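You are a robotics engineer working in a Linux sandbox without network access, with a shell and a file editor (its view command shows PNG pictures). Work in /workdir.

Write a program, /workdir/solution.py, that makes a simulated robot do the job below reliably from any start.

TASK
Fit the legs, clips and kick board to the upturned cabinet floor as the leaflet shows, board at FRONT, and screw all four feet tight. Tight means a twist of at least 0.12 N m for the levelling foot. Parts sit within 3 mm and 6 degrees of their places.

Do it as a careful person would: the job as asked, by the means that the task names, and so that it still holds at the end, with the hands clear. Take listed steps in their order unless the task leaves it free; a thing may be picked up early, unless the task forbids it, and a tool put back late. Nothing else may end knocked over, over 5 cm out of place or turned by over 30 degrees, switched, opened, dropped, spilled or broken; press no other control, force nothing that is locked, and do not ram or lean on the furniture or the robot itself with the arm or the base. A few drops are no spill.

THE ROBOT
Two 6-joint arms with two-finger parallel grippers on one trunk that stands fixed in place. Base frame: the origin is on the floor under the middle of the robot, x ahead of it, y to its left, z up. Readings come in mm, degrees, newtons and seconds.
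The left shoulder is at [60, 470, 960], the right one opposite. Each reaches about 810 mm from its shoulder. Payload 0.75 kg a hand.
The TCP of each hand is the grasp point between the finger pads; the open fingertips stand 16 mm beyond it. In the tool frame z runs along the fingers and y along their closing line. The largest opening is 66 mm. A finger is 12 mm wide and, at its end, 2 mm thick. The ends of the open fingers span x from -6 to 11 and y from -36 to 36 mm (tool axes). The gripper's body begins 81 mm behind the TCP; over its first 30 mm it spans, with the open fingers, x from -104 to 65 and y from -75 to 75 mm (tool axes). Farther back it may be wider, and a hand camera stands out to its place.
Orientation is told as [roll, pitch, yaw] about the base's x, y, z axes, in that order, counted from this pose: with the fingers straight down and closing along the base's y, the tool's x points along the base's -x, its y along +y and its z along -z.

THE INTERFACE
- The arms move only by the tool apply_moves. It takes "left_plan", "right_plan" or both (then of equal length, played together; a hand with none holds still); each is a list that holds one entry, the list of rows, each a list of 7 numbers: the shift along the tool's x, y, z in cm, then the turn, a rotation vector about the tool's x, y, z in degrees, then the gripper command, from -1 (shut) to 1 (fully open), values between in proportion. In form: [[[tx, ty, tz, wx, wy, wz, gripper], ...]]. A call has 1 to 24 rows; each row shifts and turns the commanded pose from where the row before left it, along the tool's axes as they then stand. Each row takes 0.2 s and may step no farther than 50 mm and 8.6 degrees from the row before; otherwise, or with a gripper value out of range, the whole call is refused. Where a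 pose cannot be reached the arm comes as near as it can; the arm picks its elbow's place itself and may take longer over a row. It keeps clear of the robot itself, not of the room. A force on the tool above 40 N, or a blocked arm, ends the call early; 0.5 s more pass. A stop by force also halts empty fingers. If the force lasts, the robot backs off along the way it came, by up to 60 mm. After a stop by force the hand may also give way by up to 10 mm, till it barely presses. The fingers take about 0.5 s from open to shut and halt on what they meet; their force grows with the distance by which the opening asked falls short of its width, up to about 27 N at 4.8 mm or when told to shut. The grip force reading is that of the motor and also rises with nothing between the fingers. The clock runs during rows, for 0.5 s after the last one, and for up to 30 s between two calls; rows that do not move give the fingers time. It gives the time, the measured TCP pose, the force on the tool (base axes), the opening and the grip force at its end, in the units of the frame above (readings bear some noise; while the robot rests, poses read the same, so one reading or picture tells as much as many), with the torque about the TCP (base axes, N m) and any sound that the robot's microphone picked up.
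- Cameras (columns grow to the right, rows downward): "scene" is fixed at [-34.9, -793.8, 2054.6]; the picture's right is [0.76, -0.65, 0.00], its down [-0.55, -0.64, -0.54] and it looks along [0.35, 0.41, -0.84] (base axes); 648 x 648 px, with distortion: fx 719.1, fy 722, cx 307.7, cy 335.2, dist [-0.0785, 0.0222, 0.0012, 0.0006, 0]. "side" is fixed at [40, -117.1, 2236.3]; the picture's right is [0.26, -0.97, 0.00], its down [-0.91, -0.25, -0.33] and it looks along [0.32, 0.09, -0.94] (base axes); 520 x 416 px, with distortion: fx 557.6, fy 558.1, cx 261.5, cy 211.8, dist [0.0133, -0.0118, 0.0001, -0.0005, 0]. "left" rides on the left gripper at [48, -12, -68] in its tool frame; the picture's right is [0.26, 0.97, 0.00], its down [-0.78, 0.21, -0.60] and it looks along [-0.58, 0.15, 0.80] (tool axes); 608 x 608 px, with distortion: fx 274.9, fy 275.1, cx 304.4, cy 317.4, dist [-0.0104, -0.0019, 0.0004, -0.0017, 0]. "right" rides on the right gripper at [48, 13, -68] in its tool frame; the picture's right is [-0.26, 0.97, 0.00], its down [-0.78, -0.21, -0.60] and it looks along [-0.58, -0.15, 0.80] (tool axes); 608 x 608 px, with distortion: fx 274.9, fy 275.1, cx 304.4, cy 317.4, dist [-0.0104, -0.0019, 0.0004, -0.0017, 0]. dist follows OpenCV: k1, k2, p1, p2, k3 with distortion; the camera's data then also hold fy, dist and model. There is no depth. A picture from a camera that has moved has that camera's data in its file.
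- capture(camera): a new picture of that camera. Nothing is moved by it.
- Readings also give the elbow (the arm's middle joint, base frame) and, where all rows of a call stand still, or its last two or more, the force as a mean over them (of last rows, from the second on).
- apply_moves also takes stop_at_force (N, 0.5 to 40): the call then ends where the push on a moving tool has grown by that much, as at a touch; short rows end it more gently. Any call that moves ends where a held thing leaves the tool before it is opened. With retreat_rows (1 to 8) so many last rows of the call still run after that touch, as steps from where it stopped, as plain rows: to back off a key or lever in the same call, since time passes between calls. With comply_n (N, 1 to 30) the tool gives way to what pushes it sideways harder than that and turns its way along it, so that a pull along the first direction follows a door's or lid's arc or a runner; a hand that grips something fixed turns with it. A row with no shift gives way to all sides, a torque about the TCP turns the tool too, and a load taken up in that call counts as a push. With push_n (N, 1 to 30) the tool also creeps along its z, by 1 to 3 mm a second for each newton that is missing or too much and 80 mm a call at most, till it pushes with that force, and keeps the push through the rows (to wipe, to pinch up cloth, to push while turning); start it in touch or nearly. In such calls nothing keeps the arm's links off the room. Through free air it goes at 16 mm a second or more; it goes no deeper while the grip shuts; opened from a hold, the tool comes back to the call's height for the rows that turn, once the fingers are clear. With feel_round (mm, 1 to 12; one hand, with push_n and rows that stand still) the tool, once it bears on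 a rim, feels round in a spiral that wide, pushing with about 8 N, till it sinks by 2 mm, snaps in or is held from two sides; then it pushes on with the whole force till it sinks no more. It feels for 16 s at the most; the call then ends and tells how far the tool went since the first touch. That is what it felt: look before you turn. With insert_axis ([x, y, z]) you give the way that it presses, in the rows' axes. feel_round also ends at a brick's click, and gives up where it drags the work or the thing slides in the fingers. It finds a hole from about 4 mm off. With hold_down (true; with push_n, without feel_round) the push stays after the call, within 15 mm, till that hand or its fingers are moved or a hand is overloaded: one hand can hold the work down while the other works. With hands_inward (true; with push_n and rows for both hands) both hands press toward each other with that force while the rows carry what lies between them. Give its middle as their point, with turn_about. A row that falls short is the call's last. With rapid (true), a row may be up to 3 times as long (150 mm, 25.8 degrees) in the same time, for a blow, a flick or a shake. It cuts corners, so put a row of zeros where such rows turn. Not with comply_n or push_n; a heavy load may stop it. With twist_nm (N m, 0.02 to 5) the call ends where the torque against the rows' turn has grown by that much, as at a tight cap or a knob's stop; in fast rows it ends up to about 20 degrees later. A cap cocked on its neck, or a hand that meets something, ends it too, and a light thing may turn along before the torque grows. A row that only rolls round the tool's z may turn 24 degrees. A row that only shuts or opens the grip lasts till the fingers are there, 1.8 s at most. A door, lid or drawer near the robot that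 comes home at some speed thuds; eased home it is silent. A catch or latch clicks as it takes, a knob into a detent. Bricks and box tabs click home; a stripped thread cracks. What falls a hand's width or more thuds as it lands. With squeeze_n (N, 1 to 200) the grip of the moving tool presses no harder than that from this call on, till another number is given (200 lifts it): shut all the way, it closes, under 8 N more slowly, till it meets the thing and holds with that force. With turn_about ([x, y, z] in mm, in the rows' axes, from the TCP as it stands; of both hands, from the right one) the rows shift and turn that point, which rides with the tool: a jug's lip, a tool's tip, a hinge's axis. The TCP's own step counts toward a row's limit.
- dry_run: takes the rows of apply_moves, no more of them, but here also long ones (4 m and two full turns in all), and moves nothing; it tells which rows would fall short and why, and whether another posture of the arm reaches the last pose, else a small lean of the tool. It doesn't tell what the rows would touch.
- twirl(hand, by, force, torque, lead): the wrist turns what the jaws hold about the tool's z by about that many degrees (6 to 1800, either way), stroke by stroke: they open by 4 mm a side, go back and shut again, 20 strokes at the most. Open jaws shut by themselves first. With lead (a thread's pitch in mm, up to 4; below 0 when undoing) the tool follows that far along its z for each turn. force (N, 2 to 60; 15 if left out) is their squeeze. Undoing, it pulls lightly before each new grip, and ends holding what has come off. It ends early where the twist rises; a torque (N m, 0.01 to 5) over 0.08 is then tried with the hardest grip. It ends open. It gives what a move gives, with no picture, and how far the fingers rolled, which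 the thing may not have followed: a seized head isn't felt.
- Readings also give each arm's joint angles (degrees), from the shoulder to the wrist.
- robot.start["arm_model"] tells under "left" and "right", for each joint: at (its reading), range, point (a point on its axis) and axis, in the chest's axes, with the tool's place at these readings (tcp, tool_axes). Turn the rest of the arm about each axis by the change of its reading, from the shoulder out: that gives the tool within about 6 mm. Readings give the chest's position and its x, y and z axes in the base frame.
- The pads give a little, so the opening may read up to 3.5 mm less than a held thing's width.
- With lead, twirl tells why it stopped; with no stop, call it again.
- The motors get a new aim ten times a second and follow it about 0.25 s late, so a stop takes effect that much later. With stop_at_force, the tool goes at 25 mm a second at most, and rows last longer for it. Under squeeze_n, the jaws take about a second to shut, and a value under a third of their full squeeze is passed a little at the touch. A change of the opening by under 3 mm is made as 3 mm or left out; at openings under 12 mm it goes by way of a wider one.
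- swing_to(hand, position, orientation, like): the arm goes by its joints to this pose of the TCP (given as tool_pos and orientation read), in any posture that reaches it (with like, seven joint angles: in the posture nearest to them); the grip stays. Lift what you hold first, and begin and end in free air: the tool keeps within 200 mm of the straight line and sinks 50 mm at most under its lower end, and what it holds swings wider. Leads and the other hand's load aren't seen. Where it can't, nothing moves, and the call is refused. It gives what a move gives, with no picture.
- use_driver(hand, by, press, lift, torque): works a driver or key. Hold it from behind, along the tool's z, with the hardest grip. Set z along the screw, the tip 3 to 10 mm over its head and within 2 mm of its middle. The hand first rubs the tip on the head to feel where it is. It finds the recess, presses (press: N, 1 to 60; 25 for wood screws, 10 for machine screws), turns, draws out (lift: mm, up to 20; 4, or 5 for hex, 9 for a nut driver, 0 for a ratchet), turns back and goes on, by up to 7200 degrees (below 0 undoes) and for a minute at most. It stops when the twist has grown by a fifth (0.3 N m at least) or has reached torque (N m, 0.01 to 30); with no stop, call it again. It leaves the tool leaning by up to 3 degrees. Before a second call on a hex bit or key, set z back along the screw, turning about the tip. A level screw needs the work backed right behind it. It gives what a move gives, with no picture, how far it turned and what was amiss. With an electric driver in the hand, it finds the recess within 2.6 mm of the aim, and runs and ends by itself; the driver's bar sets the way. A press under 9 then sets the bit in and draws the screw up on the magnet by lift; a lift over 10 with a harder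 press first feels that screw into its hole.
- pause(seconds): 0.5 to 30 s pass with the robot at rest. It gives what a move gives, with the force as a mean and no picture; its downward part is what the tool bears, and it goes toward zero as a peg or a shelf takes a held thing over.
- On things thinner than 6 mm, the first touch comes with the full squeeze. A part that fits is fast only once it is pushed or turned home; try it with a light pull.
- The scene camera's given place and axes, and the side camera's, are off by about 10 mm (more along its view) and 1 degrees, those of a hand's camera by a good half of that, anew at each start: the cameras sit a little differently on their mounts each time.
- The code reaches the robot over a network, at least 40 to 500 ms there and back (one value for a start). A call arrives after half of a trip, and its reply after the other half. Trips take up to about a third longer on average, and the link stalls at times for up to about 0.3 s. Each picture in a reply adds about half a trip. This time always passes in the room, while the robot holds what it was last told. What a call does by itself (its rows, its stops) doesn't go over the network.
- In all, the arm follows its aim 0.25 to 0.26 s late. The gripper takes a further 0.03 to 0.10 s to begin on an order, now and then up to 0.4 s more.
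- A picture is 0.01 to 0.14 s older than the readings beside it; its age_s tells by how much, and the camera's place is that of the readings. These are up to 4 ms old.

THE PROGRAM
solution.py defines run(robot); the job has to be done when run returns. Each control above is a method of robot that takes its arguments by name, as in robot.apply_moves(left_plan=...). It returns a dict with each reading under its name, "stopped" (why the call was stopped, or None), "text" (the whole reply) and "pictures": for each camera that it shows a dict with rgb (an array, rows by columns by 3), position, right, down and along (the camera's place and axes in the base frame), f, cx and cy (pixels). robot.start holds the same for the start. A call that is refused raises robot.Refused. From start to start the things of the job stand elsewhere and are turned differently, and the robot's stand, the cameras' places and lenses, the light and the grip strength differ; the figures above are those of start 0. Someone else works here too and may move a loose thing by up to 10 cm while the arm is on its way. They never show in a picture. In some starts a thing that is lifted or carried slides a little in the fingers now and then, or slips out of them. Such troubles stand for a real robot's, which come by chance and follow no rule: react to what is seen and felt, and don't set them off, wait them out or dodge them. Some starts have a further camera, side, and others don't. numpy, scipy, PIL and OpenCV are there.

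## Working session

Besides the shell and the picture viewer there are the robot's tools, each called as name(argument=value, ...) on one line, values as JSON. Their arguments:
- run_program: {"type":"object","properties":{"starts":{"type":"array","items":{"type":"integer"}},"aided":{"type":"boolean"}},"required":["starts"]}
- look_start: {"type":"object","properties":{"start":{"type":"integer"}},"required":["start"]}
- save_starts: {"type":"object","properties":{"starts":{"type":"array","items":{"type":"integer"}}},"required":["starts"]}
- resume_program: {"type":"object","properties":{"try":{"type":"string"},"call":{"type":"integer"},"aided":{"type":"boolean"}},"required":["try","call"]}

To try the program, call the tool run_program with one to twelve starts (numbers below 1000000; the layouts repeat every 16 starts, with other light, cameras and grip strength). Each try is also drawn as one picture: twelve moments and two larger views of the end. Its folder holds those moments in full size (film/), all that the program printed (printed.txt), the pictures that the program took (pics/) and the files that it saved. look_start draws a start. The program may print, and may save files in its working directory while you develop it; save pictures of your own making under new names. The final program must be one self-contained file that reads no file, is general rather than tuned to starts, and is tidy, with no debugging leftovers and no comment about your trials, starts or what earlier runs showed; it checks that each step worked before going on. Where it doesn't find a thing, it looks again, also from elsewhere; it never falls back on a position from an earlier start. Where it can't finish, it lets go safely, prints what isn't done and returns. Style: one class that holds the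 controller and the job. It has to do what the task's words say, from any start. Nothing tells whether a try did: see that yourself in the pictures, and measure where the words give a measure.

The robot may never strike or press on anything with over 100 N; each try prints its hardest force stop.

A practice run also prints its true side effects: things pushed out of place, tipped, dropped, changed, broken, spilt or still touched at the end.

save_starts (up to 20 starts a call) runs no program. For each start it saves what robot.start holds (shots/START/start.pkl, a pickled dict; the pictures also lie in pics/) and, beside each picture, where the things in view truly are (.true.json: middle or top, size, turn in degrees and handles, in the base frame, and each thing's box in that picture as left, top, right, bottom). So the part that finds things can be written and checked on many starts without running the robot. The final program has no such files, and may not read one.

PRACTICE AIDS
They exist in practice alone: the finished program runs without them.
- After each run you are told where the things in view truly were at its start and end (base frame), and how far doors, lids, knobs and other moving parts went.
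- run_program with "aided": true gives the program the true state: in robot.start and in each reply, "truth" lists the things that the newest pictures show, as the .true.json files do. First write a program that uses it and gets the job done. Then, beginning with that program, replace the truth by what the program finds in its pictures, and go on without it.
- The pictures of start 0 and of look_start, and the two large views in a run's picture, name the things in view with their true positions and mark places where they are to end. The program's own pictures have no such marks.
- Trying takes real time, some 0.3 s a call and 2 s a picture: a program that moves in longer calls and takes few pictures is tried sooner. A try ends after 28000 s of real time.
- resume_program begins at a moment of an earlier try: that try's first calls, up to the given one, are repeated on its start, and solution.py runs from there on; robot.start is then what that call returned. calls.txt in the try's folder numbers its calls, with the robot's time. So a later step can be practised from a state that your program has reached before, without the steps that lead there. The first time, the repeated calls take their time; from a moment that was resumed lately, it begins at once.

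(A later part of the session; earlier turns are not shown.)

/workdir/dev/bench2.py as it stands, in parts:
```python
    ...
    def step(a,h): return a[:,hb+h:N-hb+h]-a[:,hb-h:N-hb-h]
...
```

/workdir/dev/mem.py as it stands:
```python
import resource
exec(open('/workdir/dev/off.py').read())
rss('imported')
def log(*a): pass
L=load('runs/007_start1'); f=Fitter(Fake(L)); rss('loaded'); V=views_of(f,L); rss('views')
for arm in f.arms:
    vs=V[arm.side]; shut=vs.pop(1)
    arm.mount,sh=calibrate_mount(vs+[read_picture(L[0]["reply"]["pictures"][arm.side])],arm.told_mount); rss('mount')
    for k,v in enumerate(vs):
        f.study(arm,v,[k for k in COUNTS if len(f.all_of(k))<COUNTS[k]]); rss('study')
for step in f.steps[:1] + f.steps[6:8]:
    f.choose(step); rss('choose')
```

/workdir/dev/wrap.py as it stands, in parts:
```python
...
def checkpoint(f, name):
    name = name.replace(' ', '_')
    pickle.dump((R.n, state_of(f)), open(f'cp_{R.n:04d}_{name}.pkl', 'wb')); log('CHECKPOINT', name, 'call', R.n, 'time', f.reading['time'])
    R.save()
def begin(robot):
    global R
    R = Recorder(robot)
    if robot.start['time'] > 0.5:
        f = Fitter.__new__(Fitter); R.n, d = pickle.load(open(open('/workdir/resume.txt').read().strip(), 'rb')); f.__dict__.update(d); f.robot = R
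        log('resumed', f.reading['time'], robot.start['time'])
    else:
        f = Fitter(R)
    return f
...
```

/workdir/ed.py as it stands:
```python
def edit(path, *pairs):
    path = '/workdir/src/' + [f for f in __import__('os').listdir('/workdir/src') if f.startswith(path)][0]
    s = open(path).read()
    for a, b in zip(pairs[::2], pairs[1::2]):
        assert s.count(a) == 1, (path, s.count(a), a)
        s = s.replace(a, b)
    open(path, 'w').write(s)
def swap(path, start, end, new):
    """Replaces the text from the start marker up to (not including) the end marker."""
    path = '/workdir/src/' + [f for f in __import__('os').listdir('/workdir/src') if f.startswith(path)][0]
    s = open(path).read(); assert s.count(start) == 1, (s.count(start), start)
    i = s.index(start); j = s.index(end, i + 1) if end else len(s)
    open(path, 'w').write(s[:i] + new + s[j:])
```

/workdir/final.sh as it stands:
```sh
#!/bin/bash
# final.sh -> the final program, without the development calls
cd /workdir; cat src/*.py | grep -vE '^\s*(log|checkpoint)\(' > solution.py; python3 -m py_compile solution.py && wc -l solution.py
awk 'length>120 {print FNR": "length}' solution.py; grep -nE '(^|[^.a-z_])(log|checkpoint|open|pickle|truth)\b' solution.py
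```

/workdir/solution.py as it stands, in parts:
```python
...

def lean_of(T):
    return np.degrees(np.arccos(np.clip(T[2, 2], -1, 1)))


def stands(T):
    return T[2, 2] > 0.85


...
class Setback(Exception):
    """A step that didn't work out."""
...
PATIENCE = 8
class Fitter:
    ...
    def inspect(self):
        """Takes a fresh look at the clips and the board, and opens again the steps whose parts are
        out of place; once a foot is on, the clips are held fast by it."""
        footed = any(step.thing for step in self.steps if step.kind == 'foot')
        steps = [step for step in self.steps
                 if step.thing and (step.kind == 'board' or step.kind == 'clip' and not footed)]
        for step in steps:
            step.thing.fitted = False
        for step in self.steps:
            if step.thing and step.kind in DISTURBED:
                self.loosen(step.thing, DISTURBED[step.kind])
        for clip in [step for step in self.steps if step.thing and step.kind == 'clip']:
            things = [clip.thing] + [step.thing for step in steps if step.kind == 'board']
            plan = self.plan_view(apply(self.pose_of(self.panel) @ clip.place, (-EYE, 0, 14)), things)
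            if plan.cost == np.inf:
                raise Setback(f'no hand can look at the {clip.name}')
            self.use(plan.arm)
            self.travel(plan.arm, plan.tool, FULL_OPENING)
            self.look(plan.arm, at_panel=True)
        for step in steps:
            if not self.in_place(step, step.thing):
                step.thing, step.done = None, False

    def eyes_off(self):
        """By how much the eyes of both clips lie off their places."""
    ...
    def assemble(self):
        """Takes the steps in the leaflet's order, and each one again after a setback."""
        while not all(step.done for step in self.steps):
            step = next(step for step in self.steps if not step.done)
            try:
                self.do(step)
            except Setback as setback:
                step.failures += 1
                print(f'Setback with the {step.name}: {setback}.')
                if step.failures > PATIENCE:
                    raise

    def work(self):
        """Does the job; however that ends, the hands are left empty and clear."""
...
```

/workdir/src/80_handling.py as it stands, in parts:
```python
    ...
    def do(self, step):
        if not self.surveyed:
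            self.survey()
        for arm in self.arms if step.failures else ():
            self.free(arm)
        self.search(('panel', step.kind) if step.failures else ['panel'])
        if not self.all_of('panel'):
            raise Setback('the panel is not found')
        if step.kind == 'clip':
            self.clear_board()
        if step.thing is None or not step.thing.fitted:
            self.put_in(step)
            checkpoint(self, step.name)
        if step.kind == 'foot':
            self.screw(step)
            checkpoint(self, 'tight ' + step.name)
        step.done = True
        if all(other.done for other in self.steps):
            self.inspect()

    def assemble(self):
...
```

```bash
cd /workdir && cat > /tmp/e.py <<'E'
from ed import *
edit('80', '''            checkpoint(self, 'tight ' + step.name)
        step.done = True
        if all(other.done for other in self.steps):
            self.inspect()
''', '''            checkpoint(self, 'tight ' + step.name)
            if all(other.done or other is step for other in self.steps):
                self.inspect()
        step.done = True
''', '''                step.thing, step.done = None, False

    def eyes_off''', '''                step.thing, step.done, step.failures = None, False, step.failures + step.done

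    def eyes_off''', '''            step = next(step for step in self.steps if not step.done)
            try:
''', '''            step = next(step for step in self.steps if not step.done)
            if step.failures > PATIENCE:
                raise Setback(f'too many setbacks with the {step.name}')
            try:
''', '''                if step.failures > PATIENCE:
                    raise

''', '''
''')
E
PYTHONPATH=/workdir python3 /tmp/e.py
python3 - <<'E'
s=open('/workdir/dev/wrap.py').read()
s=s.replace("def begin(robot):","""_assemble = Fitter.assemble
def assemble(self):
    try: _assemble(self)
    except Exception: log(traceback.format_exc()); raise
Fitter.assemble = assemble
def begin(robot):""").replace("f.robot = R\n","f.robot = R; f.surveyed = True\n")
open('/workdir/dev/wrap.py','w').write(s)
E
sed -i 's/arm.mount,sh=calibrate_mount/arm.mount=calibrate_mount/' dev/t12.py dev/mem.py
./final.sh; tail -75 solution.py; python3 dev/t12.py 0 5
```

```text
2056 solution.py
357:    """Points that far outside the three-cornered window in the pad of each open finger."""
640:    """The hand camera's true pose on the tool, from the open fingers in its views.
1082:        """Moves along joint positions and rests at the last; the fingers open first."""
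        elif not arm.parked:
            self.set_fingers(arm, max(arm.opening, min(self.width(arm) + 20, FULL_OPENING)))
            self.rise(arm, max(0, TABLE_Z + 150 - self.pose_of(arm)[2, 3]))

    def let_down(self, arm):
        """Lowers what is still in the hand until it bears on something, and lets go."""
        if arm.held:
            lowest = apply(self.pose_of(arm.held), HULLS[arm.held.kind])[:, 2].min()
            with suppress(Setback):
                self.sink(arm, raised(self.pose_of(arm), TABLE_Z - lowest))
            self.release(arm)

    def clear_board(self):
        """Takes the board out of its place, where it would be in the way of the parts below it."""
        step = next(step for step in self.steps if step.kind == 'board')
        for board in self.all_of('board'):
            if np.linalg.norm(self.offset(step, board)[1][:2]) < 20:
                step.thing, step.done, board.fitted = None, False, False
                plan = self.plan_route(board, self.pose_of(board))
                if plan.cost == np.inf or not self.approach(plan.arm, board, plan.grip):
                    raise Setback('the board cannot be taken out')
                self.grasp(plan.arm, board, plan.grip)
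                self.lift(plan.arm)
                self.put_aside(plan.arm)
                self.inspect()

    def do(self, step):
        if not self.surveyed:
            self.survey()
        for arm in self.arms if step.failures else ():
            self.free(arm)
        self.search(('panel', step.kind) if step.failures else ['panel'])
        if not self.all_of('panel'):
            raise Setback('the panel is not found')
        if step.kind == 'clip':
            self.clear_board()
        if step.thing is None or not step.thing.fitted:
            self.put_in(step)
        if step.kind == 'foot':
            self.screw(step)
            if all(other.done or other is step for other in self.steps):
                self.inspect()
        step.done = True

    def assemble(self):
        """Takes the steps in the leaflet's order, and each one again after a setback."""
        while not all(step.done for step in self.steps):
            step = next(step for step in self.steps if not step.done)
            if step.failures > PATIENCE:
                raise Setback(f'too many setbacks with the {step.name}')
            try:
                self.do(step)
            except Setback as setback:
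                step.failures += 1
                print(f'Setback with the {step.name}: {setback}.')

    def work(self):
        """Does the job; however that ends, the hands are left empty and clear."""
        try:
            self.assemble()
        except Exception as reason:
            print(f'Gave up: {reason}.')
            for arm in self.arms:
                for action in (self.free, self.let_down):
                    with suppress(Exception):
                        action(arm)
        for arm in self.arms:
            with suppress(Setback, self.robot.Refused):
                self.park(arm)
        undone = [step.name for step in self.steps if not step.done]
        print(f'Not done: {", ".join(undone)}.' if undone else 'All parts are in place and all feet are tight.')


def run(robot):
    Fitter(robot).work()Traceback (most recent call last):
  File "/workdir/dev/t12.py", line 6, in <module>
    L=load(f'runs/007_start{n}'); f=Fitter(Fake(L)); V=views_of(f,L); tt=start_truth(n); t0=time.time(); out=''; ims=[]
  File "<string>", line 12, in load
FileNotFoundError: [Errno 2] No such file or directory: 'runs/007_start0/log.pkl'
```

```bash
cd /workdir && ls runs | grep 007 | tr '\n' ' '; tail -c 30 solution.py | xxd | tail -1; python3 dev/t12.py 2 5; cp -r src src_bak_026
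```

```text
007_start1 007_start11 007_start13 007_start14 007_start15 007_start2 007_start3 007_start5 007_start6 007_start7 007_start8 007_start9 bash: xxd: command not found
Traceback (most recent call last):
  File "/workdir/dev/t12.py", line 11, in <module>
    f.study(arm,v,[k for k in COUNTS if len(f.all_of(k))<COUNTS[k]]); out+=f'{len(f.things)} '
    ~~~~~~~^^^^^^^^^^^^^^^^^^^^^^^^^^^^^^^^^^^^^^^^^^^^^^^^^^^^^^^^^
  File "src", line 1450, in study
  File "src", line 1349, in find
  File "src", line 1386, in may_stand
  File "src", line 1386, in <genexpr>
  File "src", line 1518, in table
ValueError: all the input array dimensions except for the concatenation axis must match exactly, but along dimension 1, the array at index 0 has size 2 and the array at index 1 has size 1
```

```bash
cd /workdir && grep -n "MIDDLE\|INNER" src/*.py dev/draw.py dev/off.py dev/wrap.py dev/rec.py mont.py | cut -c1-160
```

```text
src/32_seeds.py:13:INNER = np.s_[40:160:3, 110:360:3]
src/32_seeds.py:14:MIDDLE = GRID[INNER].mean((0, 1))
src/32_seeds.py:61:    patch = np.stack([on_grid(view, camera, tone[..., k].copy(), TABLE_Z, np.nan)[INNER].ravel() for k in range(3)], 1)
src/40_state.py:57:        self.lost_at = self.sought_at = MIDDLE
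src/70_planning.py:56:        points = np.vstack([GRID[(labels == widest) & (bare > 0)], MIDDLE, *corners])
dev/draw.py:2:MIDDLE = dict(panel=(0, 0, 19), leg=(0, 0, 43), clip=(-11.75, 0, 7), board=(7.75, 0, 46), foot=(0, 0, 18), rest=(0, 0, 13))
dev/draw.py:7:        if k: out.append((k, upright(t['centre'], t['yaw'] + 90) @ pose(-np.array(MIDDLE[k])), t.get('tilt', 0)))
```

```bash
cd /workdir && grep -l "MIDDLE" dev/*.py *.py | grep -v solution; sed -i 's/MIDDLE/TRUE_MIDDLE/g' $(grep -l "MIDDLE" dev/*.py *.py | grep -v solution); python3 dev/t12.py 2 5; ./final.sh >/dev/null; python3 - <<'E'
import ast,builtins
src=open('/workdir/solution.py').read(); t=ast.parse(src)
defined={n.id for n in ast.walk(t) if isinstance(n,ast.Name) and isinstance(n.ctx,ast.Store)}|{n.name for n in ast.walk(t) if isinstance(n,(ast.FunctionDef,ast.ClassDef))}|{a.arg for n in ast.walk(t) if isinstance(n,ast.arguments) for a in n.args+n.kwonlyargs+[x for x in (n.vararg,n.kwarg) if x]}|{(a.asname or a.name) for n in ast.walk(t) if isinstance(n,(ast.Import,ast.ImportFrom)) for a in n.names}|{n.name for n in ast.walk(t) if isinstance(n,ast.ExceptHandler)}
used={n.id for n in ast.walk(t) if isinstance(n,ast.Name) and isinstance(n.ctx,ast.Load)}
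attrs={n.attr for n in ast.walk(t) if isinstance(n,ast.Attribute)}
print('undefined',used-defined-set(dir(builtins)))
print('unused',defined-used-attrs)
print(repr(src[-30:]))
E
```

```text
dev/draw.py
2 26s 4 5 5 5 11 13 13 13  p0/0 b1/-0 r2/180 c3/0 c2/0 l1/-4 l1/8 l1/3 l1/-11 f1/0 f1/0 f1/-0 f2/0 [2.86 0.28 0.77]
5 17s 4 5 5 5 11 12 13 13  p0/0 b0/0 c1/1 c1/1 l2/8 l1/-0 l3/-14 l2/1 f2/-0 f3/-0 f3/0 f2/-0 [-1.48 -6.68  0.06]
undefined set()
unused {'lean_of', None, 'run', '__init__', '_'}
'ot):\n    Fitter(robot).work()\n'
```

```bash
cd /workdir && cat > /tmp/e.py <<'E'
from ed import *
swap('10', "def lean_of(T):", "def stands(T):", "")
E
PYTHONPATH=/workdir python3 /tmp/e.py; printf '\ndef lean_of(T):\n    return np.degrees(np.arccos(np.clip(T[2, 2], -1, 1)))\n' >> dev/draw.py; ./final.sh; rm -rf src_bak_026; cp -r src src_bak_026; md5sum solution.py
```

```text
2052 solution.py
353:    """Points that far outside the three-cornered window in the pad of each open finger."""
636:    """The hand camera's true pose on the tool, from the open fingers in its views.
1078:        """Moves along joint positions and rests at the last; the fingers open first."""
4a9a2900933cbb97ea052ad8c6de3aef  solution.py
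```

run_program(starts=[96,97,98,99,100,101,102,103,104,105,106,110])

```text
start 96: the program ran to its end; ended at 1790 s after 728 calls; force stops 0; side effects: none; picture: runs/026_start96/film.png
truly, at the start (base frame, mm): cabinet floor panel middle [559.0, -23.0, 769.0], turned -92.0 degrees; cabinet leg middle [375.0, -182.0, 793.0], turned -89.0 degrees; cabinet leg middle [414.0, -253.0, 793.0], turned -71.0 degrees; cabinet leg middle [507.0, -218.0, 793.0], turned -86.0 degrees; cabinet leg middle [500.0, -291.0, 793.0], turned -103.0 degrees; kick board clip middle [498.0, 341.0, 757.0], turned -118.0 degrees; kick board clip middle [616.0, 315.0, 757.0], turned -62.0 degrees; oak kick board middle [499.0, 194.0, 804.0], turned 165.0 degrees; levelling foot middle [588.0, -225.0, 768.0], turned -110.0 degrees; levelling foot middle [593.0, -304.0, 768.0], turned -95.0 degrees; levelling foot middle [694.0, -227.0, 768.0], turned -84.0 degrees; levelling foot middle [702.0, -318.0, 768.0], turned -82.0 degrees; board rest middle [500.0, 201.0, 763.0], turned 165.0 degrees; bearing ring middle [430.0, 425.0, 754.0], turned -90.0 degrees
truly, at the end (base frame, mm): cabinet floor panel middle [559.0, -24.0, 769.0], turned -92.0 degrees; cabinet leg middle [650.0, 78.0, 815.0], turned -2.0 degrees; cabinet leg middle [643.0, -132.0, 815.0], turned -92.0 degrees; cabinet leg middle [497.0, -127.0, 815.0], turned -92.0 degrees; cabinet leg middle [504.0, 83.0, 815.0], turned -93.0 degrees; kick board clip middle [486.0, -126.0, 799.0], turned -91.0 degrees; kick board clip middle [493.0, 84.0, 799.0], turned -93.0 degrees; oak kick board middle [455.0, -20.0, 814.0], turned -92.0 degrees; levelling foot middle [504.0, 83.0, 850.0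], turned -113.0 degrees; levelling foot middle [650.0, 78.0, 850.0], turned -127.0 degrees; levelling foot middle [497.0, -127.0, 850.0], turned -96.0 degrees; levelling foot middle [643.0, -132.0, 850.0], turned -74.0 degrees; bearing ring middle [430.0, 425.0, 754.0], turned -90.0 degrees; bearing ring middle [430.0, 510.0, 754.0], turned -90.0 degrees; faucet cartridge middle [518.0, 510.0, 782.0], turned -90.0 degrees; cartridge nut middle [520.0, 425.0, 759.0], turned -90.0 degrees
All parts are in place and all feet are tight.

start 97: the program ran to its end; ended at 2276 s after 808 calls; force stops 0; side effects: none; picture: runs/026_start97/film.png
truly, at the start (base frame, mm): cabinet floor panel middle [577.0, 83.0, 769.0], turned -91.0 degrees; cabinet leg middle [384.0, -78.0, 793.0], turned -64.0 degrees; cabinet leg middle [376.0, -183.0, 793.0], turned -107.0 degrees; cabinet leg middle [491.0, -125.0, 793.0], turned -78.0 degrees; cabinet leg middle [478.0, -217.0, 793.0], turned -98.0 degrees; kick board clip middle [427.0, 428.0, 757.0], turned -63.0 degrees; kick board clip middle [619.0, 372.0, 757.0], turned -78.0 degrees; oak kick board middle [520.0, 282.0, 804.0], turned -179.0 degrees; levelling foot middle [590.0, -122.0, 768.0], turned -86.0 degrees; levelling foot middle [575.0, -215.0, 768.0], turned -91.0 degrees; levelling foot middle [674.0, -110.0, 768.0], turned -85.0 degrees; levelling foot middle [685.0, -197.0, 768.0], turned -91.0 degrees; board rest middle [520.0, 289.0, 763.0], turned -179.0 degrees
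truly, at the end (base frame, mm): cabinet floor panel middle [577.0, 83.0, 769.0], turned -91.0 degrees; cabinet leg middle [667.0, 186.0, 815.0], turned -2.0 degrees; cabinet leg middle [664.0, -24.0, 815.0], turned -90.0 degrees; cabinet leg middle [521.0, 189.0, 815.0], turned -1.0 degrees; cabinet leg middle [518.0, -22.0, 815.0], turned -91.0 degrees; kick board clip middle [509.0, 189.0, 799.0], turned -92.0 degrees; kick board clip middle [507.0, -21.0, 799.0], turned -92.0 degrees; oak kick board middle [474.0, 84.0, 814.0], turned -91.0 degrees; levelling foot middle [664.0, -24.0, 850.0], turned -108.0 degrees; levelling foot middle [667.0, 186.0, 850.0], turned -93.0 degrees; levelling foot middle [518.0, -22.0, 850.0], turned -88.0 degrees; levelling foot middle [521.0, 189.0, 850.0], turned -92.0 degrees; bearing ring middle [430.0, 525.0, 754.0], turned -90.0 degrees; bearing ring middle [430.0, 610.0, 754.0], turned -90.0 degrees; cartridge nut middle [520.0, 525.0, 759.0], turned -90.0 degrees; faucet cartridge middle [518.0, 610.0, 782.0], turned -90.0 degrees
All parts are in place and all feet are tight.

start 98: the program ran to its end; ended at 1809 s after 732 calls; force stops 0; side effects: none; picture: runs/026_start98/film.png
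truly, at the start (base frame, mm): cabinet floor panel middle [537.0, -7.0, 769.0], turned -95.0 degrees; cabinet leg middle [406.0, -221.0, 793.0], turned -78.0 degrees; cabinet leg middle [425.0, -313.0, 793.0], turned -106.0 degrees; cabinet leg middle [488.0, -209.0, 793.0], turned -80.0 degrees; cabinet leg middle [497.0, -289.0, 793.0], turned -104.0 degrees; kick board clip middle [484.0, 350.0, 757.0], turned -115.0 degrees; kick board clip middle [585.0, 307.0, 757.0], turned -94.0 degrees; oak kick board middle [526.0, 220.0, 804.0], turned 180.0 degrees; levelling foot middle [566.0, -222.0, 768.0], turned -87.0 degrees; levelling foot middle [586.0, -298.0, 768.0], turned -99.0 degrees; levelling foot middle [642.0, -216.0, 768.0], turned -65.0 degrees; levelling foot middle [671.0, -297.0, 768.0], turned -85.0 degrees; board rest middle [526.0, 226.0, 763.0], turned 180.0 degrees; bearing ring middle [430.0, 425.0, 754.0], turned -90.0 degrees; cartridge nut middle [520.0, 425.0, 759.0], turned -90.0 degrees
truly, at the end (base frame, mm): cabinet floor panel middle [534.0, -9.0, 769.0], turned -96.0 degrees; cabinet leg middle [632.0, 88.0, 815.0], turned -5.0 degrees; cabinet leg middle [612.0, -122.0, 815.0], turned -96.0 degrees; cabinet leg middle [466.0, -108.0, 815.0], turned -6.0 degrees; cabinet leg middle [487.0, 101.0, 815.0], turned -95.0 degrees; kick board clip middle [454.0, -107.0, 799.0], turned -94.0 degrees; kick board clip middle [476.0, 102.0, 799.0], turned -93.0 degrees; oak kick board middle [430.0, 1.0, 814.0], turned -96.0 degrees; levelling foot middle [487.0, 101.0, 850.0], turned -87.0 degrees; levelling foot middle [612.0, -122.0, 850.0], turned -104.0 degrees; levelling foot middle [466.0, -108.0, 850.0], turned -72.0 degrees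; levelling foot middle [632.0, 88.0, 850.0], turned -91.0 degrees; bearing ring middle [430.0, 425.0, 754.0], turned -90.0 degrees; bearing ring middle [430.0, 510.0, 754.0], turned -90.0 degrees; faucet cartridge middle [518.0, 510.0, 782.0], turned -90.0 degrees; cartridge nut middle [520.0, 425.0, 759.0], turned -90.0 degrees
All parts are in place and all feet are tight.

start 99: the program ran to its end; ended at 1988 s after 739 calls; force stops 0; side effects: none; picture: runs/026_start99/film.png
truly, at the start (base frame, mm): cabinet floor panel middle [567.0, 49.0, 769.0], turned -88.0 degrees; cabinet leg middle [386.0, -143.0, 793.0], turned -56.0 degrees; cabinet leg middle [380.0, -237.0, 793.0], turned -83.0 degrees; cabinet leg middle [465.0, -162.0, 793.0], turned -108.0 degrees; cabinet leg middle [476.0, -266.0, 793.0], turned -87.0 degrees; kick board clip middle [472.0, 397.0, 757.0], turned -65.0 degrees; kick board clip middle [603.0, 374.0, 757.0], turned -91.0 degrees; oak kick board middle [494.0, 253.0, 804.0], turned -173.0 degrees; levelling foot middle [560.0, -162.0, 768.0], turned -75.0 degrees; levelling foot middle [565.0, -266.0, 768.0], turned -81.0 degrees; levelling foot middle [656.0, -176.0, 768.0], turned -92.0 degrees; levelling foot middle [700.0, -262.0, 768.0], turned -77.0 degrees; board rest middle [493.0, 260.0, 763.0], turned -173.0 degrees
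truly, at the end (base frame, mm): cabinet floor panel middle [566.0, 48.0, 769.0], turned -89.0 degrees; cabinet leg middle [652.0, 155.0, 815.0], turned 0.0 degrees; cabinet leg middle [657.0, -55.0, 815.0], turned 1.0 degrees; cabinet leg middle [505.0, 152.0, 815.0], turned 1.0 degrees; cabinet leg middle [511.0, -58.0, 815.0], turned -89.0 degrees; kick board clip middle [494.0, 151.0, 799.0], turned -87.0 degrees; kick board clip middle [500.0, -59.0, 799.0], turned -88.0 degrees; oak kick board middle [462.0, 45.0, 814.0], turned -88.0 degrees; levelling foot middle [657.0, -55.0, 850.0], turned -91.0 degrees; levelling foot middle [652.0, 155.0, 850.0], turned -82.0 degrees; levelling foot middle [505.0, 152.0, 850.0], turned -105.0 degrees; levelling foot middle [511.0, -58.0, 850.0], turned -66.0 degrees; bearing ring middle [430.0, 475.0, 754.0], turned -90.0 degrees; bearing ring middle [430.0, 560.0, 754.0], turned -90.0 degrees; cartridge nut middle [520.0, 475.0, 759.0], turned -90.0 degrees; faucet cartridge middle [518.0, 560.0, 782.0], turned -90.0 degrees
All parts are in place and all feet are tight.

start 100: the program ran to its end; ended at 1707 s after 705 calls; force stops 0; side effects: none; picture: runs/026_start100/film.png
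truly, at the start (base frame, mm): cabinet floor panel middle [524.0, -3.0, 769.0], turned -89.0 degrees; cabinet leg middle [420.0, -215.0, 793.0], turned -92.0 degrees; cabinet leg middle [416.0, -301.0, 793.0], turned -87.0 degrees; cabinet leg middle [511.0, -216.0, 793.0], turned -95.0 degrees; cabinet leg middle [505.0, -294.0, 793.0], turned -88.0 degrees; kick board clip middle [409.0, 321.0, 757.0], turned -89.0 degrees; kick board clip middle [612.0, 326.0, 757.0], turned -95.0 degrees; oak kick board middle [529.0, 199.0, 804.0], turned 179.0 degrees; levelling foot middle [581.0, -219.0, 768.0], turned -82.0 degrees; levelling foot middle [580.0, -309.0, 768.0], turned -82.0 degrees; levelling foot middle [747.0, -203.0, 768.0], turned -81.0 degrees; levelling foot middle [690.0, -294.0, 768.0], turned -113.0 degrees; board rest middle [530.0, 205.0, 763.0], turned 179.0 degrees
truly, at the end (base frame, mm): cabinet floor panel middle [523.0, -3.0, 769.0], turned -89.0 degrees; cabinet leg middle [609.0, 103.0, 815.0], turned 1.0 degrees; cabinet leg middle [613.0, -107.0, 815.0], turned -90.0 degrees; cabinet leg middle [467.0, -109.0, 815.0], turned -90.0 degrees; cabinet leg middle [463.0, 100.0, 815.0], turned -90.0 degrees; kick board clip middle [455.0, -110.0, 799.0], turned -87.0 degrees; kick board clip middle [450.0, 100.0, 799.0], turned -86.0 degrees; oak kick board middle [417.0, -7.0, 814.0], turned -89.0 degrees; levelling foot middle [463.0, 100.0, 850.0], turned -82.0 degrees; levelling foot middle [609.0, 103.0, 850.0], turned -61.0 degrees; levelling foot middle [467.0, -109.0, 850.0], turned -101.0 degrees; levelling foot middle [613.0, -107.0, 850.0], turned -102.0 degrees; bearing ring middle [430.0, 425.0, 754.0], turned -90.0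 degrees; bearing ring middle [430.0, 510.0, 754.0], turned -90.0 degrees; faucet cartridge middle [518.0, 510.0, 782.0], turned -90.0 degrees; cartridge nut middle [520.0, 425.0, 759.0], turned -90.0 degrees
All parts are in place and all feet are tight.

start 101: the program ran to its end; ended at 1921 s after 732 calls; force stops 0; side effects: none; picture: runs/026_start101/film.png
truly, at the start (base frame, mm): cabinet floor panel middle [540.0, 33.0, 769.0], turned -85.0 degrees; cabinet leg middle [384.0, -166.0, 793.0], turned -113.0 degrees; cabinet leg middle [396.0, -256.0, 793.0], turned -75.0 degrees; cabinet leg middle [467.0, -170.0, 793.0], turned -87.0 degrees; cabinet leg middle [469.0, -263.0, 793.0], turned -98.0 degrees; kick board clip middle [471.0, 380.0, 757.0], turned -117.0 degrees; kick board clip middle [613.0, 385.0, 757.0], turned -114.0 degrees; oak kick board middle [557.0, 268.0, 804.0], turned -179.0 degrees; levelling foot middle [597.0, -181.0, 768.0], turned -87.0 degrees; levelling foot middle [542.0, -254.0, 768.0], turned -88.0 degrees; levelling foot middle [674.0, -170.0, 768.0], turned -105.0 degrees; levelling foot middle [617.0, -253.0, 768.0], turned -99.0 degrees
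truly, at the end (base frame, mm): cabinet floor panel middle [539.0, 33.0, 769.0], turned -85.0 degrees; cabinet leg middle [618.0, 145.0, 815.0], turned -85.0 degrees; cabinet leg middle [635.0, -64.0, 815.0], turned -86.0 degrees; cabinet leg middle [472.0, 133.0, 815.0], turned 5.0 degrees; cabinet leg middle [490.0, -76.0, 815.0], turned -86.0 degrees; kick board clip middle [461.0, 132.0, 799.0], turned -87.0 degrees; kick board clip middle [479.0, -77.0, 799.0], turned -87.0 degrees; oak kick board middle [436.0, 26.0, 814.0], turned -85.0 degrees; levelling foot middle [472.0, 133.0, 850.0], turned -82.0 degrees; levelling foot middle [618.0, 145.0, 850.0], turned -113.0 degrees; levelling foot middle [490.0, -76.0, 850.0], turned -100.0 degrees; levelling foot middle [635.0, -64.0, 850.0], turned -115.0 degrees; bearing ring middle [430.0, 475.0, 754.0], turned -90.0 degrees; bearing ring middle [430.0, 560.0, 754.0], turned -90.0 degrees; cartridge nut middle [520.0, 475.0, 759.0], turned -90.0 degrees; faucet cartridge middle [518.0, 560.0, 782.0], turned -90.0 degrees
Setback with the front board: the front board does not sit right.
Setback with the front board: the front board does not sit right.
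Setback with the rear left foot: the panel is not where it was.
Setback with the rear left foot: the panel is not where it was.
All parts are in place and all feet are tight.

start 102: the program ran to its end; ended at 1787 s after 728 calls; force stops 0; side effects: none; picture: runs/026_start102/film.png
truly, at the start (base frame, mm): cabinet floor panel middle [534.0, -12.0, 769.0], turned -85.0 degrees; cabinet leg middle [430.0, -206.0, 793.0], turned -95.0 degrees; cabinet leg middle [425.0, -311.0, 793.0], turned -90.0 degrees; cabinet leg middle [492.0, -224.0, 793.0], turned -89.0 degrees; cabinet leg middle [495.0, -318.0, 793.0], turned -111.0 degrees; kick board clip middle [436.0, 315.0, 757.0], turned -117.0 degrees; kick board clip middle [539.0, 318.0, 757.0], turned -56.0 degrees; oak kick board middle [495.0, 190.0, 804.0], turned -177.0 degrees; levelling foot middle [562.0, -211.0, 768.0], turned -88.0 degrees; levelling foot middle [582.0, -307.0, 768.0], turned -121.0 degrees; levelling foot middle [639.0, -219.0, 768.0], turned -87.0 degrees; levelling foot middle [696.0, -324.0, 768.0], turned -92.0 degrees; board rest middle [495.0, 197.0, 763.0], turned -177.0 degrees; bearing ring middle [430.0, 425.0, 754.0], turned -90.0 degrees
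truly, at the end (base frame, mm): cabinet floor panel middle [532.0, -14.0, 769.0], turned -86.0 degrees; cabinet leg middle [613.0, 97.0, 815.0], turned 4.0 degrees; cabinet leg middle [628.0, -112.0, 815.0], turned -87.0 degrees; cabinet leg middle [482.0, -123.0, 815.0], turned -86.0 degrees; cabinet leg middle [467.0, 87.0, 815.0], turned -87.0 degrees; kick board clip middle [456.0, 86.0, 799.0], turned -87.0 degrees; kick board clip middle [470.0, -124.0, 799.0], turned -86.0 degrees; oak kick board middle [428.0, -21.0, 814.0], turned -86.0 degrees; levelling foot middle [467.0, 87.0, 850.0], turned -82.0 degrees; levelling foot middle [613.0, 97.0, 850.0], turned -146.0 degrees; levelling foot middle [482.0, -123.0, 850.0], turned -84.0 degrees; levelling foot middle [628.0, -112.0, 850.0], turned -77.0 degrees; bearing ring middle [430.0, 425.0, 754.0], turned -90.0 degrees; bearing ring middle [430.0, 510.0, 754.0], turned -90.0 degrees; faucet cartridge middle [518.0, 510.0, 782.0], turned -90.0 degrees; cartridge nut middle [520.0, 425.0, 759.0], turned -90.0 degrees
All parts are in place and all feet are tight.

start 103: the program ran to its end; ended at 2027 s after 831 calls; force stops 2, the hardest at 40 N; side effects: none; picture: runs/026_start103/film.png
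truly, at the start (base frame, mm): cabinet floor panel middle [560.0, -7.0, 769.0], turned -82.0 degrees; cabinet leg middle [412.0, -215.0, 793.0], turned -96.0 degrees; cabinet leg middle [414.0, -285.0, 793.0], turned -103.0 degrees; cabinet leg middle [491.0, -208.0, 793.0], turned -96.0 degrees; cabinet leg middle [502.0, -300.0, 793.0], turned -82.0 degrees; kick board clip middle [464.0, 299.0, 757.0], turned -75.0 degrees; kick board clip middle [559.0, 317.0, 757.0], turned -119.0 degrees; oak kick board middle [526.0, 201.0, 804.0], turned 175.0 degrees; levelling foot middle [596.0, -220.0, 768.0], turned -85.0 degrees; levelling foot middle [589.0, -306.0, 768.0], turned -92.0 degrees; levelling foot middle [692.0, -226.0, 768.0], turned -92.0 degrees; levelling foot middle [689.0, -296.0, 768.0], turned -92.0 degrees; board rest middle [527.0, 208.0, 763.0], turned 175.0 degrees; bearing ring middle [430.0, 425.0, 754.0], turned -90.0 degrees
truly, at the end (base frame, mm): cabinet floor panel middle [559.0, -8.0, 769.0], turned -83.0 degrees; cabinet leg middle [659.0, -101.0, 815.0], turned -83.0 degrees; cabinet leg middle [633.0, 108.0, 815.0], turned -83.0 degrees; cabinet leg middle [515.0, -119.0, 815.0], turned -82.0 degrees; cabinet leg middle [488.0, 89.0, 815.0], turned -83.0 degrees; kick board clip middle [477.0, 87.0, 799.0], turned -81.0 degrees; kick board clip middle [504.0, -121.0, 799.0], turned -80.0 degrees; oak kick board middle [456.0, -22.0, 814.0], turned -82.0 degrees; levelling foot middle [659.0, -101.0, 850.0], turned -106.0 degrees; levelling foot middle [633.0, 108.0, 850.0], turned -96.0 degrees; levelling foot middle [515.0, -119.0, 850.0], turned -81.0 degrees; levelling foot middle [488.0, 89.0, 850.0], turned -86.0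 degrees; bearing ring middle [430.0, 425.0, 754.0], turned -90.0 degrees; bearing ring middle [430.0, 510.0, 754.0], turned -90.0 degrees; faucet cartridge middle [518.0, 510.0, 782.0], turned -90.0 degrees; cartridge nut middle [520.0, 425.0, 759.0], turned -90.0 degrees
Setback with the front left clip: the front left clip does not sit right.
Setback with the rear left foot: a foot is not where it was.
All parts are in place and all feet are tight.

start 104: the program ran to its end; ended at 2029 s after 786 calls; force stops 0; side effects: none; picture: runs/026_start104/film.png
truly, at the start (base frame, mm): cabinet floor panel middle [559.0, 4.0, 769.0], turned -94.0 degrees; cabinet leg middle [429.0, -200.0, 793.0], turned -93.0 degrees; cabinet leg middle [405.0, -283.0, 793.0], turned -88.0 degrees; cabinet leg middle [500.0, -217.0, 793.0], turned -83.0 degrees; cabinet leg middle [500.0, -320.0, 793.0], turned -94.0 degrees; kick board clip middle [415.0, 302.0, 757.0], turned -76.0 degrees; kick board clip middle [572.0, 323.0, 757.0], turned -120.0 degrees; oak kick board middle [516.0, 209.0, 804.0], turned 177.0 degrees; levelling foot middle [591.0, -204.0, 768.0], turned -101.0 degrees; levelling foot middle [591.0, -297.0, 768.0], turned -97.0 degrees; levelling foot middle [665.0, -215.0, 768.0], turned -90.0 degrees; levelling foot middle [775.0, -283.0, 768.0], turned -117.0 degrees; board rest middle [516.0, 216.0, 763.0], turned 177.0 degrees; bearing ring middle [430.0, 425.0, 754.0], turned -90.0 degrees; cartridge nut middle [520.0, 425.0, 759.0], turned -90.0 degrees; plinth leaflet middle [816.0, -11.0, 883.0], turned -89.0 degrees
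truly, at the end (base frame, mm): cabinet floor panel middle [557.0, 3.0, 769.0], turned -94.0 degrees; cabinet leg middle [491.0, -97.0, 815.0], turned -94.0 degrees; cabinet leg middle [637.0, -108.0, 815.0], turned -94.0 degrees; cabinet leg middle [507.0, 113.0, 815.0], turned -94.0 degrees; cabinet leg middle [653.0, 102.0, 815.0], turned -94.0 degrees; kick board clip middle [495.0, 114.0, 799.0], turned -94.0 degrees; kick board clip middle [480.0, -96.0, 799.0], turned -94.0 degrees; oak kick board middle [453.0, 11.0, 814.0], turned -94.0 degrees; levelling foot middle [637.0, -108.0, 850.0], turned -75.0 degrees; levelling foot middle [653.0, 102.0, 850.0], turned -101.0 degrees; levelling foot middle [507.0, 113.0, 850.0], turned -85.0 degrees; levelling foot middle [491.0, -97.0, 850.0], turned -119.0 degrees; bearing ring middle [430.0, 425.0, 754.0], turned -90.0 degrees; faucet cartridge middle [518.0, 510.0, 782.0], turned -90.0 degrees; cartridge nut middle [520.0, 425.0, 759.0], turned -90.0 degrees; board rest middle [516.0, 216.0, 763.0], turned 176.0 degrees
All parts are in place and all feet are tight.

start 105: the program ran to its end; ended at 1824 s after 755 calls; force stops 6, the hardest at 40 N; side effects: none; picture: runs/026_start105/film.png
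truly, at the start (base frame, mm): cabinet floor panel middle [564.0, -10.0, 769.0], turned -82.0 degrees; cabinet leg middle [374.0, -103.0, 793.0], turned -80.0 degrees; cabinet leg middle [370.0, -196.0, 793.0], turned -85.0 degrees; cabinet leg middle [466.0, -225.0, 793.0], turned -97.0 degrees; cabinet leg middle [450.0, -316.0, 793.0], turned -81.0 degrees; kick board clip middle [501.0, 294.0, 757.0], turned -89.0 degrees; kick board clip middle [633.0, 309.0, 757.0], turned -99.0 degrees; oak kick board middle [509.0, 213.0, 804.0], turned 178.0 degrees; levelling foot middle [553.0, -218.0, 768.0], turned -96.0 degrees; levelling foot middle [589.0, -290.0, 768.0], turned -90.0 degrees; levelling foot middle [648.0, -221.0, 768.0], turned -89.0 degrees; levelling foot middle [675.0, -316.0, 768.0], turned -72.0 degrees; board rest middle [509.0, 220.0, 763.0], turned 178.0 degrees; bearing ring middle [430.0, 425.0, 754.0], turned -90.0 degrees; cartridge nut middle [520.0, 425.0, 759.0], turned -90.0 degrees
truly, at the end (base frame, mm): cabinet floor panel middle [563.0, -12.0, 769.0], turned -82.0 degrees; cabinet leg middle [636.0, 104.0, 815.0], turned -82.0 degrees; cabinet leg middle [664.0, -104.0, 815.0], turned -82.0 degrees; cabinet leg middle [519.0, -124.0, 815.0], turned -82.0 degrees; cabinet leg middle [491.0, 84.0, 815.0], turned -82.0 degrees; kick board clip middle [479.0, 82.0, 799.0], turned -81.0 degrees; kick board clip middle [508.0, -126.0, 799.0], turned -81.0 degrees; oak kick board middle [460.0, -27.0, 814.0], turned -82.0 degrees; levelling foot middle [491.0, 84.0, 850.0], turned -108.0 degrees; levelling foot middle [664.0, -104.0, 850.0], turned -111.0 degrees; levelling foot middle [519.0, -124.0, 850.0], turned -73.0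 degrees; levelling foot middle [636.0, 104.0, 850.0], turned -38.0 degrees; bearing ring middle [430.0, 425.0, 754.0], turned -90.0 degrees; bearing ring middle [430.0, 510.0, 754.0], turned -90.0 degrees; faucet cartridge middle [518.0, 510.0, 782.0], turned -90.0 degrees; cartridge nut middle [520.0, 425.0, 759.0], turned -90.0 degrees
Setback with the rear left foot: a foot is not where it was.
All parts are in place and all feet are tight.

start 106: the program ran to its end; ended at 2041 s after 679 calls; force stops 0; side effects: none; picture: runs/026_start106/film.png
truly, at the start (base frame, mm): cabinet floor panel middle [538.0, 47.0, 769.0], turned -87.0 degrees; cabinet leg middle [373.0, -175.0, 793.0], turned -85.0 degrees; cabinet leg middle [420.0, -250.0, 793.0], turned -95.0 degrees; cabinet leg middle [435.0, -176.0, 793.0], turned -89.0 degrees; cabinet leg middle [513.0, -153.0, 793.0], turned -84.0 degrees; kick board clip middle [388.0, 358.0, 757.0], turned -82.0 degrees; kick board clip middle [514.0, 345.0, 757.0], turned -77.0 degrees; oak kick board middle [497.0, 251.0, 804.0], turned -179.0 degrees; levelling foot middle [580.0, -149.0, 768.0], turned -86.0 degrees; levelling foot middle [584.0, -264.0, 768.0], turned -102.0 degrees; levelling foot middle [710.0, -157.0, 768.0], turned -83.0 degrees; levelling foot middle [663.0, -235.0, 768.0], turned -96.0 degrees; board rest middle [497.0, 258.0, 763.0], turned -179.0 degrees; bearing ring middle [430.0, 475.0, 754.0], turned -90.0 degrees; cartridge nut middle [520.0, 475.0, 759.0], turned -90.0 degrees
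truly, at the end (base frame, mm): cabinet floor panel middle [537.0, 47.0, 769.0], turned -87.0 degrees; cabinet leg middle [619.0, 157.0, 815.0], turned 3.0 degrees; cabinet leg middle [631.0, -52.0, 815.0], turned -87.0 degrees; cabinet leg middle [473.0, 149.0, 815.0], turned 3.0 degrees; cabinet leg middle [485.0, -61.0, 815.0], turned -87.0 degrees; kick board clip middle [461.0, 148.0, 799.0], turned -86.0 degrees; kick board clip middle [474.0, -61.0, 799.0], turned -86.0 degrees; oak kick board middle [434.0, 41.0, 814.0], turned -86.0 degrees; levelling foot middle [473.0, 149.0, 850.0], turned -103.0 degrees; levelling foot middle [619.0, 157.0, 850.0], turned -118.0 degrees; levelling foot middle [485.0, -61.0, 850.0], turned -91.0 degrees; levelling foot middle [631.0, -52.0, 850.0], turned -100.0 degrees; bearing ring middle [430.0, 475.0, 754.0], turned -90.0 degrees; bearing ring middle [430.0, 560.0, 754.0], turned -90.0 degrees; cartridge nut middle [520.0, 475.0, 759.0], turned -90.0 degrees; faucet cartridge middle [518.0, 560.0, 782.0], turned -90.0 degrees
All parts are in place and all feet are tight.

start 110: the program ran to its end; ended at 2348 s after 929 calls; force stops 1, the hardest at 40 N; side effects: none; picture: runs/026_start110/film.png
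truly, at the start (base frame, mm): cabinet floor panel middle [591.0, -64.0, 769.0], turned -86.0 degrees; cabinet leg middle [445.0, -265.0, 793.0], turned -84.0 degrees; cabinet leg middle [426.0, -331.0, 793.0], turned -99.0 degrees; cabinet leg middle [550.0, -268.0, 793.0], turned -89.0 degrees; cabinet leg middle [503.0, -340.0, 793.0], turned -108.0 degrees; kick board clip middle [488.0, 273.0, 757.0], turned -78.0 degrees; kick board clip middle [590.0, 287.0, 757.0], turned -87.0 degrees; oak kick board middle [572.0, 153.0, 804.0], turned 167.0 degrees; levelling foot middle [639.0, -276.0, 768.0], turned -99.0 degrees; levelling foot middle [637.0, -375.0, 768.0], turned -90.0 degrees; levelling foot middle [734.0, -265.0, 768.0], turned -80.0 degrees; levelling foot middle [726.0, -347.0, 768.0], turned -73.0 degrees; board rest middle [574.0, 159.0, 763.0], turned 167.0 degrees; bearing ring middle [480.0, 375.0, 754.0], turned -90.0 degrees
truly, at the end (base frame, mm): cabinet floor panel middle [589.0, -66.0, 769.0], turned -86.0 degrees; cabinet leg middle [685.0, -164.0, 815.0], turned -86.0 degrees; cabinet leg middle [669.0, 45.0, 815.0], turned -86.0 degrees; cabinet leg middle [539.0, -175.0, 815.0], turned -85.0 degrees; cabinet leg middle [524.0, 35.0, 815.0], turned -87.0 degrees; kick board clip middle [513.0, 33.0, 799.0], turned -83.0 degrees; kick board clip middle [528.0, -177.0, 799.0], turned -82.0 degrees; oak kick board middle [487.0, -75.0, 814.0], turned -86.0 degrees; levelling foot middle [685.0, -164.0, 850.0], turned -116.0 degrees; levelling foot middle [669.0, 45.0, 850.0], turned -85.0 degrees; levelling foot middle [539.0, -175.0, 850.0], turned -93.0 degrees; levelling foot middle [524.0, 35.0, 850.0], turned -50.0 degrees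; bearing ring middle [480.0, 460.0, 754.0], turned -90.0 degrees; bearing ring middle [480.0, 375.0, 754.0], turned -90.0 degrees; faucet cartridge middle [568.0, 460.0, 782.0], turned -90.0 degrees; cartridge nut middle [570.0, 375.0, 759.0], turned -90.0 degrees
Setback with the front left clip: the front left clip does not sit right.
All parts are in place and all feet are tight.
```

```bash
cd /workdir && cat > dev/measure.py <<'E'
"""measure.py FILE: lines 'start | panel x y yaw | legs x y yaw *4 | clips x y yaw *2 | board x y yaw' -> offsets from the places"""
import sys, numpy as np
S=np.array([(-58,105),(-58,-105),(88,105),(88,-105)],float)
R=lambda a: np.array([[np.cos(np.radians(a)),-np.sin(np.radians(a))],[np.sin(np.radians(a)),np.cos(np.radians(a))]])
w=lambda a,p:(a+p/2)%p-p/2
for line in open(sys.argv[1]):
    n,p,l,c,b=[np.array(x.split(),float) for x in line.split('|')]
    l=l.reshape(4,3); c=c.reshape(2,3); o,yaw=p[:2],p[2]+90
    own=np.array([S[np.argmin(np.linalg.norm(S-(q[:2]-o)@R(yaw),axis=1))] for q in l]); assert len({tuple(x) for x in own})==4
    A=np.vstack([own,(0,0)]); B=np.vstack([l[:,:2],o]); a0,b0=A-A.mean(0),B-B.mean(0)
    yaw=np.clip(np.degrees(np.arctan2((a0[:,0]*b0[:,1]-a0[:,1]*b0[:,0]).sum(),(a0*b0).sum())),yaw-.5,yaw+.5); o=B.mean(0)-R(yaw)@A.mean(0)
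    loc=lambda q:(q[:2]-o)@R(yaw)
    legs=max(np.linalg.norm(loc(q)-s) for q,s in zip(l,own)); la=max(abs(w(q[2]+90-yaw,90)) for q in l)
    cl=[(np.linalg.norm(loc(q)-(-69.75,105*np.sign(loc(q)[1]))),w(q[2]+90-yaw,360)) for q in c]
    bo=loc(b)-(-104,0)
    print(int(n[0]),f'legs {legs:.1f} mm {la:.1f} deg; clips',' '.join(f'{d:.1f} mm {a:+.1f} deg' for d,a in cl),f'; board {bo.round(1)} = {np.linalg.norm(bo):.1f} mm {w(b[2]+90-yaw,360):+.1f} deg')
E
cat > /tmp/m026.txt <<'E'
96|559 -24 -92|650 78 -2 643 -132 -92 497 -127 -92 504 83 -93|486 -126 -91 493 84 -93|455 -20 -92
97|577 83 -91|667 186 -2 664 -24 -90 521 189 -1 518 -22 -91|509 189 -92 507 -21 -92|474 84 -91
98|534 -9 -96|632 88 -5 612 -122 -96 466 -108 -6 487 101 -95|454 -107 -94 476 102 -93|430 1 -96
99|566 48 -89|652 155 0 657 -55 1 505 152 1 511 -58 -89|494 151 -87 500 -59 -88|462 45 -88
100|523 -3 -89|609 103 1 613 -107 -90 467 -109 -90 463 100 -90|455 -110 -87 450 100 -86|417 -7 -89
101|539 33 -85|618 145 -85 635 -64 -86 472 133 5 490 -76 -86|461 132 -87 479 -77 -87|436 26 -85
102|532 -14 -86|613 97 4 628 -112 -87 482 -123 -86 467 87 -87|456 86 -87 470 -124 -86|428 -21 -86
103|559 -8 -83|659 -101 -83 633 108 -83 515 -119 -82 488 89 -83|477 87 -81 504 -121 -80|456 -22 -82
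104|557 3 -94|491 -97 -94 637 -108 -94 507 113 -94 653 102 -94|495 114 -94 480 -96 -94|453 11 -94
105|563 -12 -82|636 104 -82 664 -104 -82 519 -124 -82 491 84 -82|479 82 -81 508 -126 -81|460 -27 -82
106|537 47 -87|619 157 3 631 -52 -87 473 149 3 485 -61 -87|461 148 -86 474 -61 -86|434 41 -86
110|589 -66 -86|685 -164 -86 669 45 -86 539 -175 -85 524 35 -87|513 33 -83 528 -177 -82|487 -75 -86
E
python3 dev/measure.py /tmp/m026.txt; grep -n "TRUE_MIDDLE =" dev/draw.py; ls runs/026_start100 runs/026_start100/film
```

```text
96 legs 0.2 mm 1.1 deg; clips 0.9 mm +0.9 deg 0.9 mm -1.1 deg ; board [0.3 0.5] = 0.6 mm -0.1 deg
97 legs 0.5 mm 1.1 deg; clips 0.4 mm -1.1 deg 1.0 mm -1.1 deg ; board [ 0.6 -0.2] = 0.6 mm -0.1 deg
98 legs 0.8 mm 0.5 deg; clips 0.8 mm +1.5 deg 1.2 mm +2.5 deg ; board [-0.7 -0.2] = 0.7 mm -0.5 deg
99 legs 0.7 mm 1.4 deg; clips 0.4 mm +1.6 deg 1.1 mm +0.6 deg ; board [-0.2 -0.6] = 0.6 mm +0.6 deg
100 legs 0.5 mm 1.1 deg; clips 0.4 mm +1.9 deg 1.4 mm +2.9 deg ; board [-2.  -1.6] = 2.6 mm -0.1 deg
101 legs 0.3 mm 0.8 deg; clips 0.4 mm -1.8 deg 1.0 mm -1.8 deg ; board [0.9 1.4] = 1.6 mm +0.2 deg
102 legs 0.4 mm 1.1 deg; clips 0.7 mm -1.1 deg 0.6 mm -0.1 deg ; board [-0.7  0.3] = 0.8 mm -0.1 deg
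103 legs 0.5 mm 0.7 deg; clips 0.8 mm +1.7 deg 1.1 mm +2.7 deg ; board [ 0.1 -1.2] = 1.2 mm +0.7 deg
104 legs 0.5 mm 0.3 deg; clips 0.7 mm +0.3 deg 0.5 mm +0.3 deg ; board [-0.3 -0.4] = 0.5 mm +0.3 deg
105 legs 0.4 mm 0.3 deg; clips 0.8 mm +1.3 deg 0.6 mm +1.3 deg ; board [ 0.2 -1. ] = 1.1 mm +0.3 deg
106 legs 0.5 mm 0.3 deg; clips 0.4 mm +0.7 deg 0.8 mm +0.7 deg ; board [ 0.8 -0.4] = 0.9 mm +0.7 deg
110 legs 0.5 mm 1.2 deg; clips 1.3 mm +2.8 deg 1.4 mm +3.8 deg ; board [ 1.4 -1.6] = 2.1 mm -0.2 deg
2:TRUE_MIDDLE = dict(panel=(0, 0, 19), leg=(0, 0, 43), clip=(-11.75, 0, 7), board=(7.75, 0, 46), foot=(0, 0, 18), rest=(0, 0, 13))
runs/026_start100:
calls.txt
film
film.png
pics
printed.txt
solution.py

runs/026_start100/film:
00_0s.png
01_73s.png
02_113s.png
03_196s.png
04_277s.png
05_402s.png
06_554s.png
07_781s.png
08_1020s.png
09_1261s.png
10_1480s.png
11_1707s.png
```

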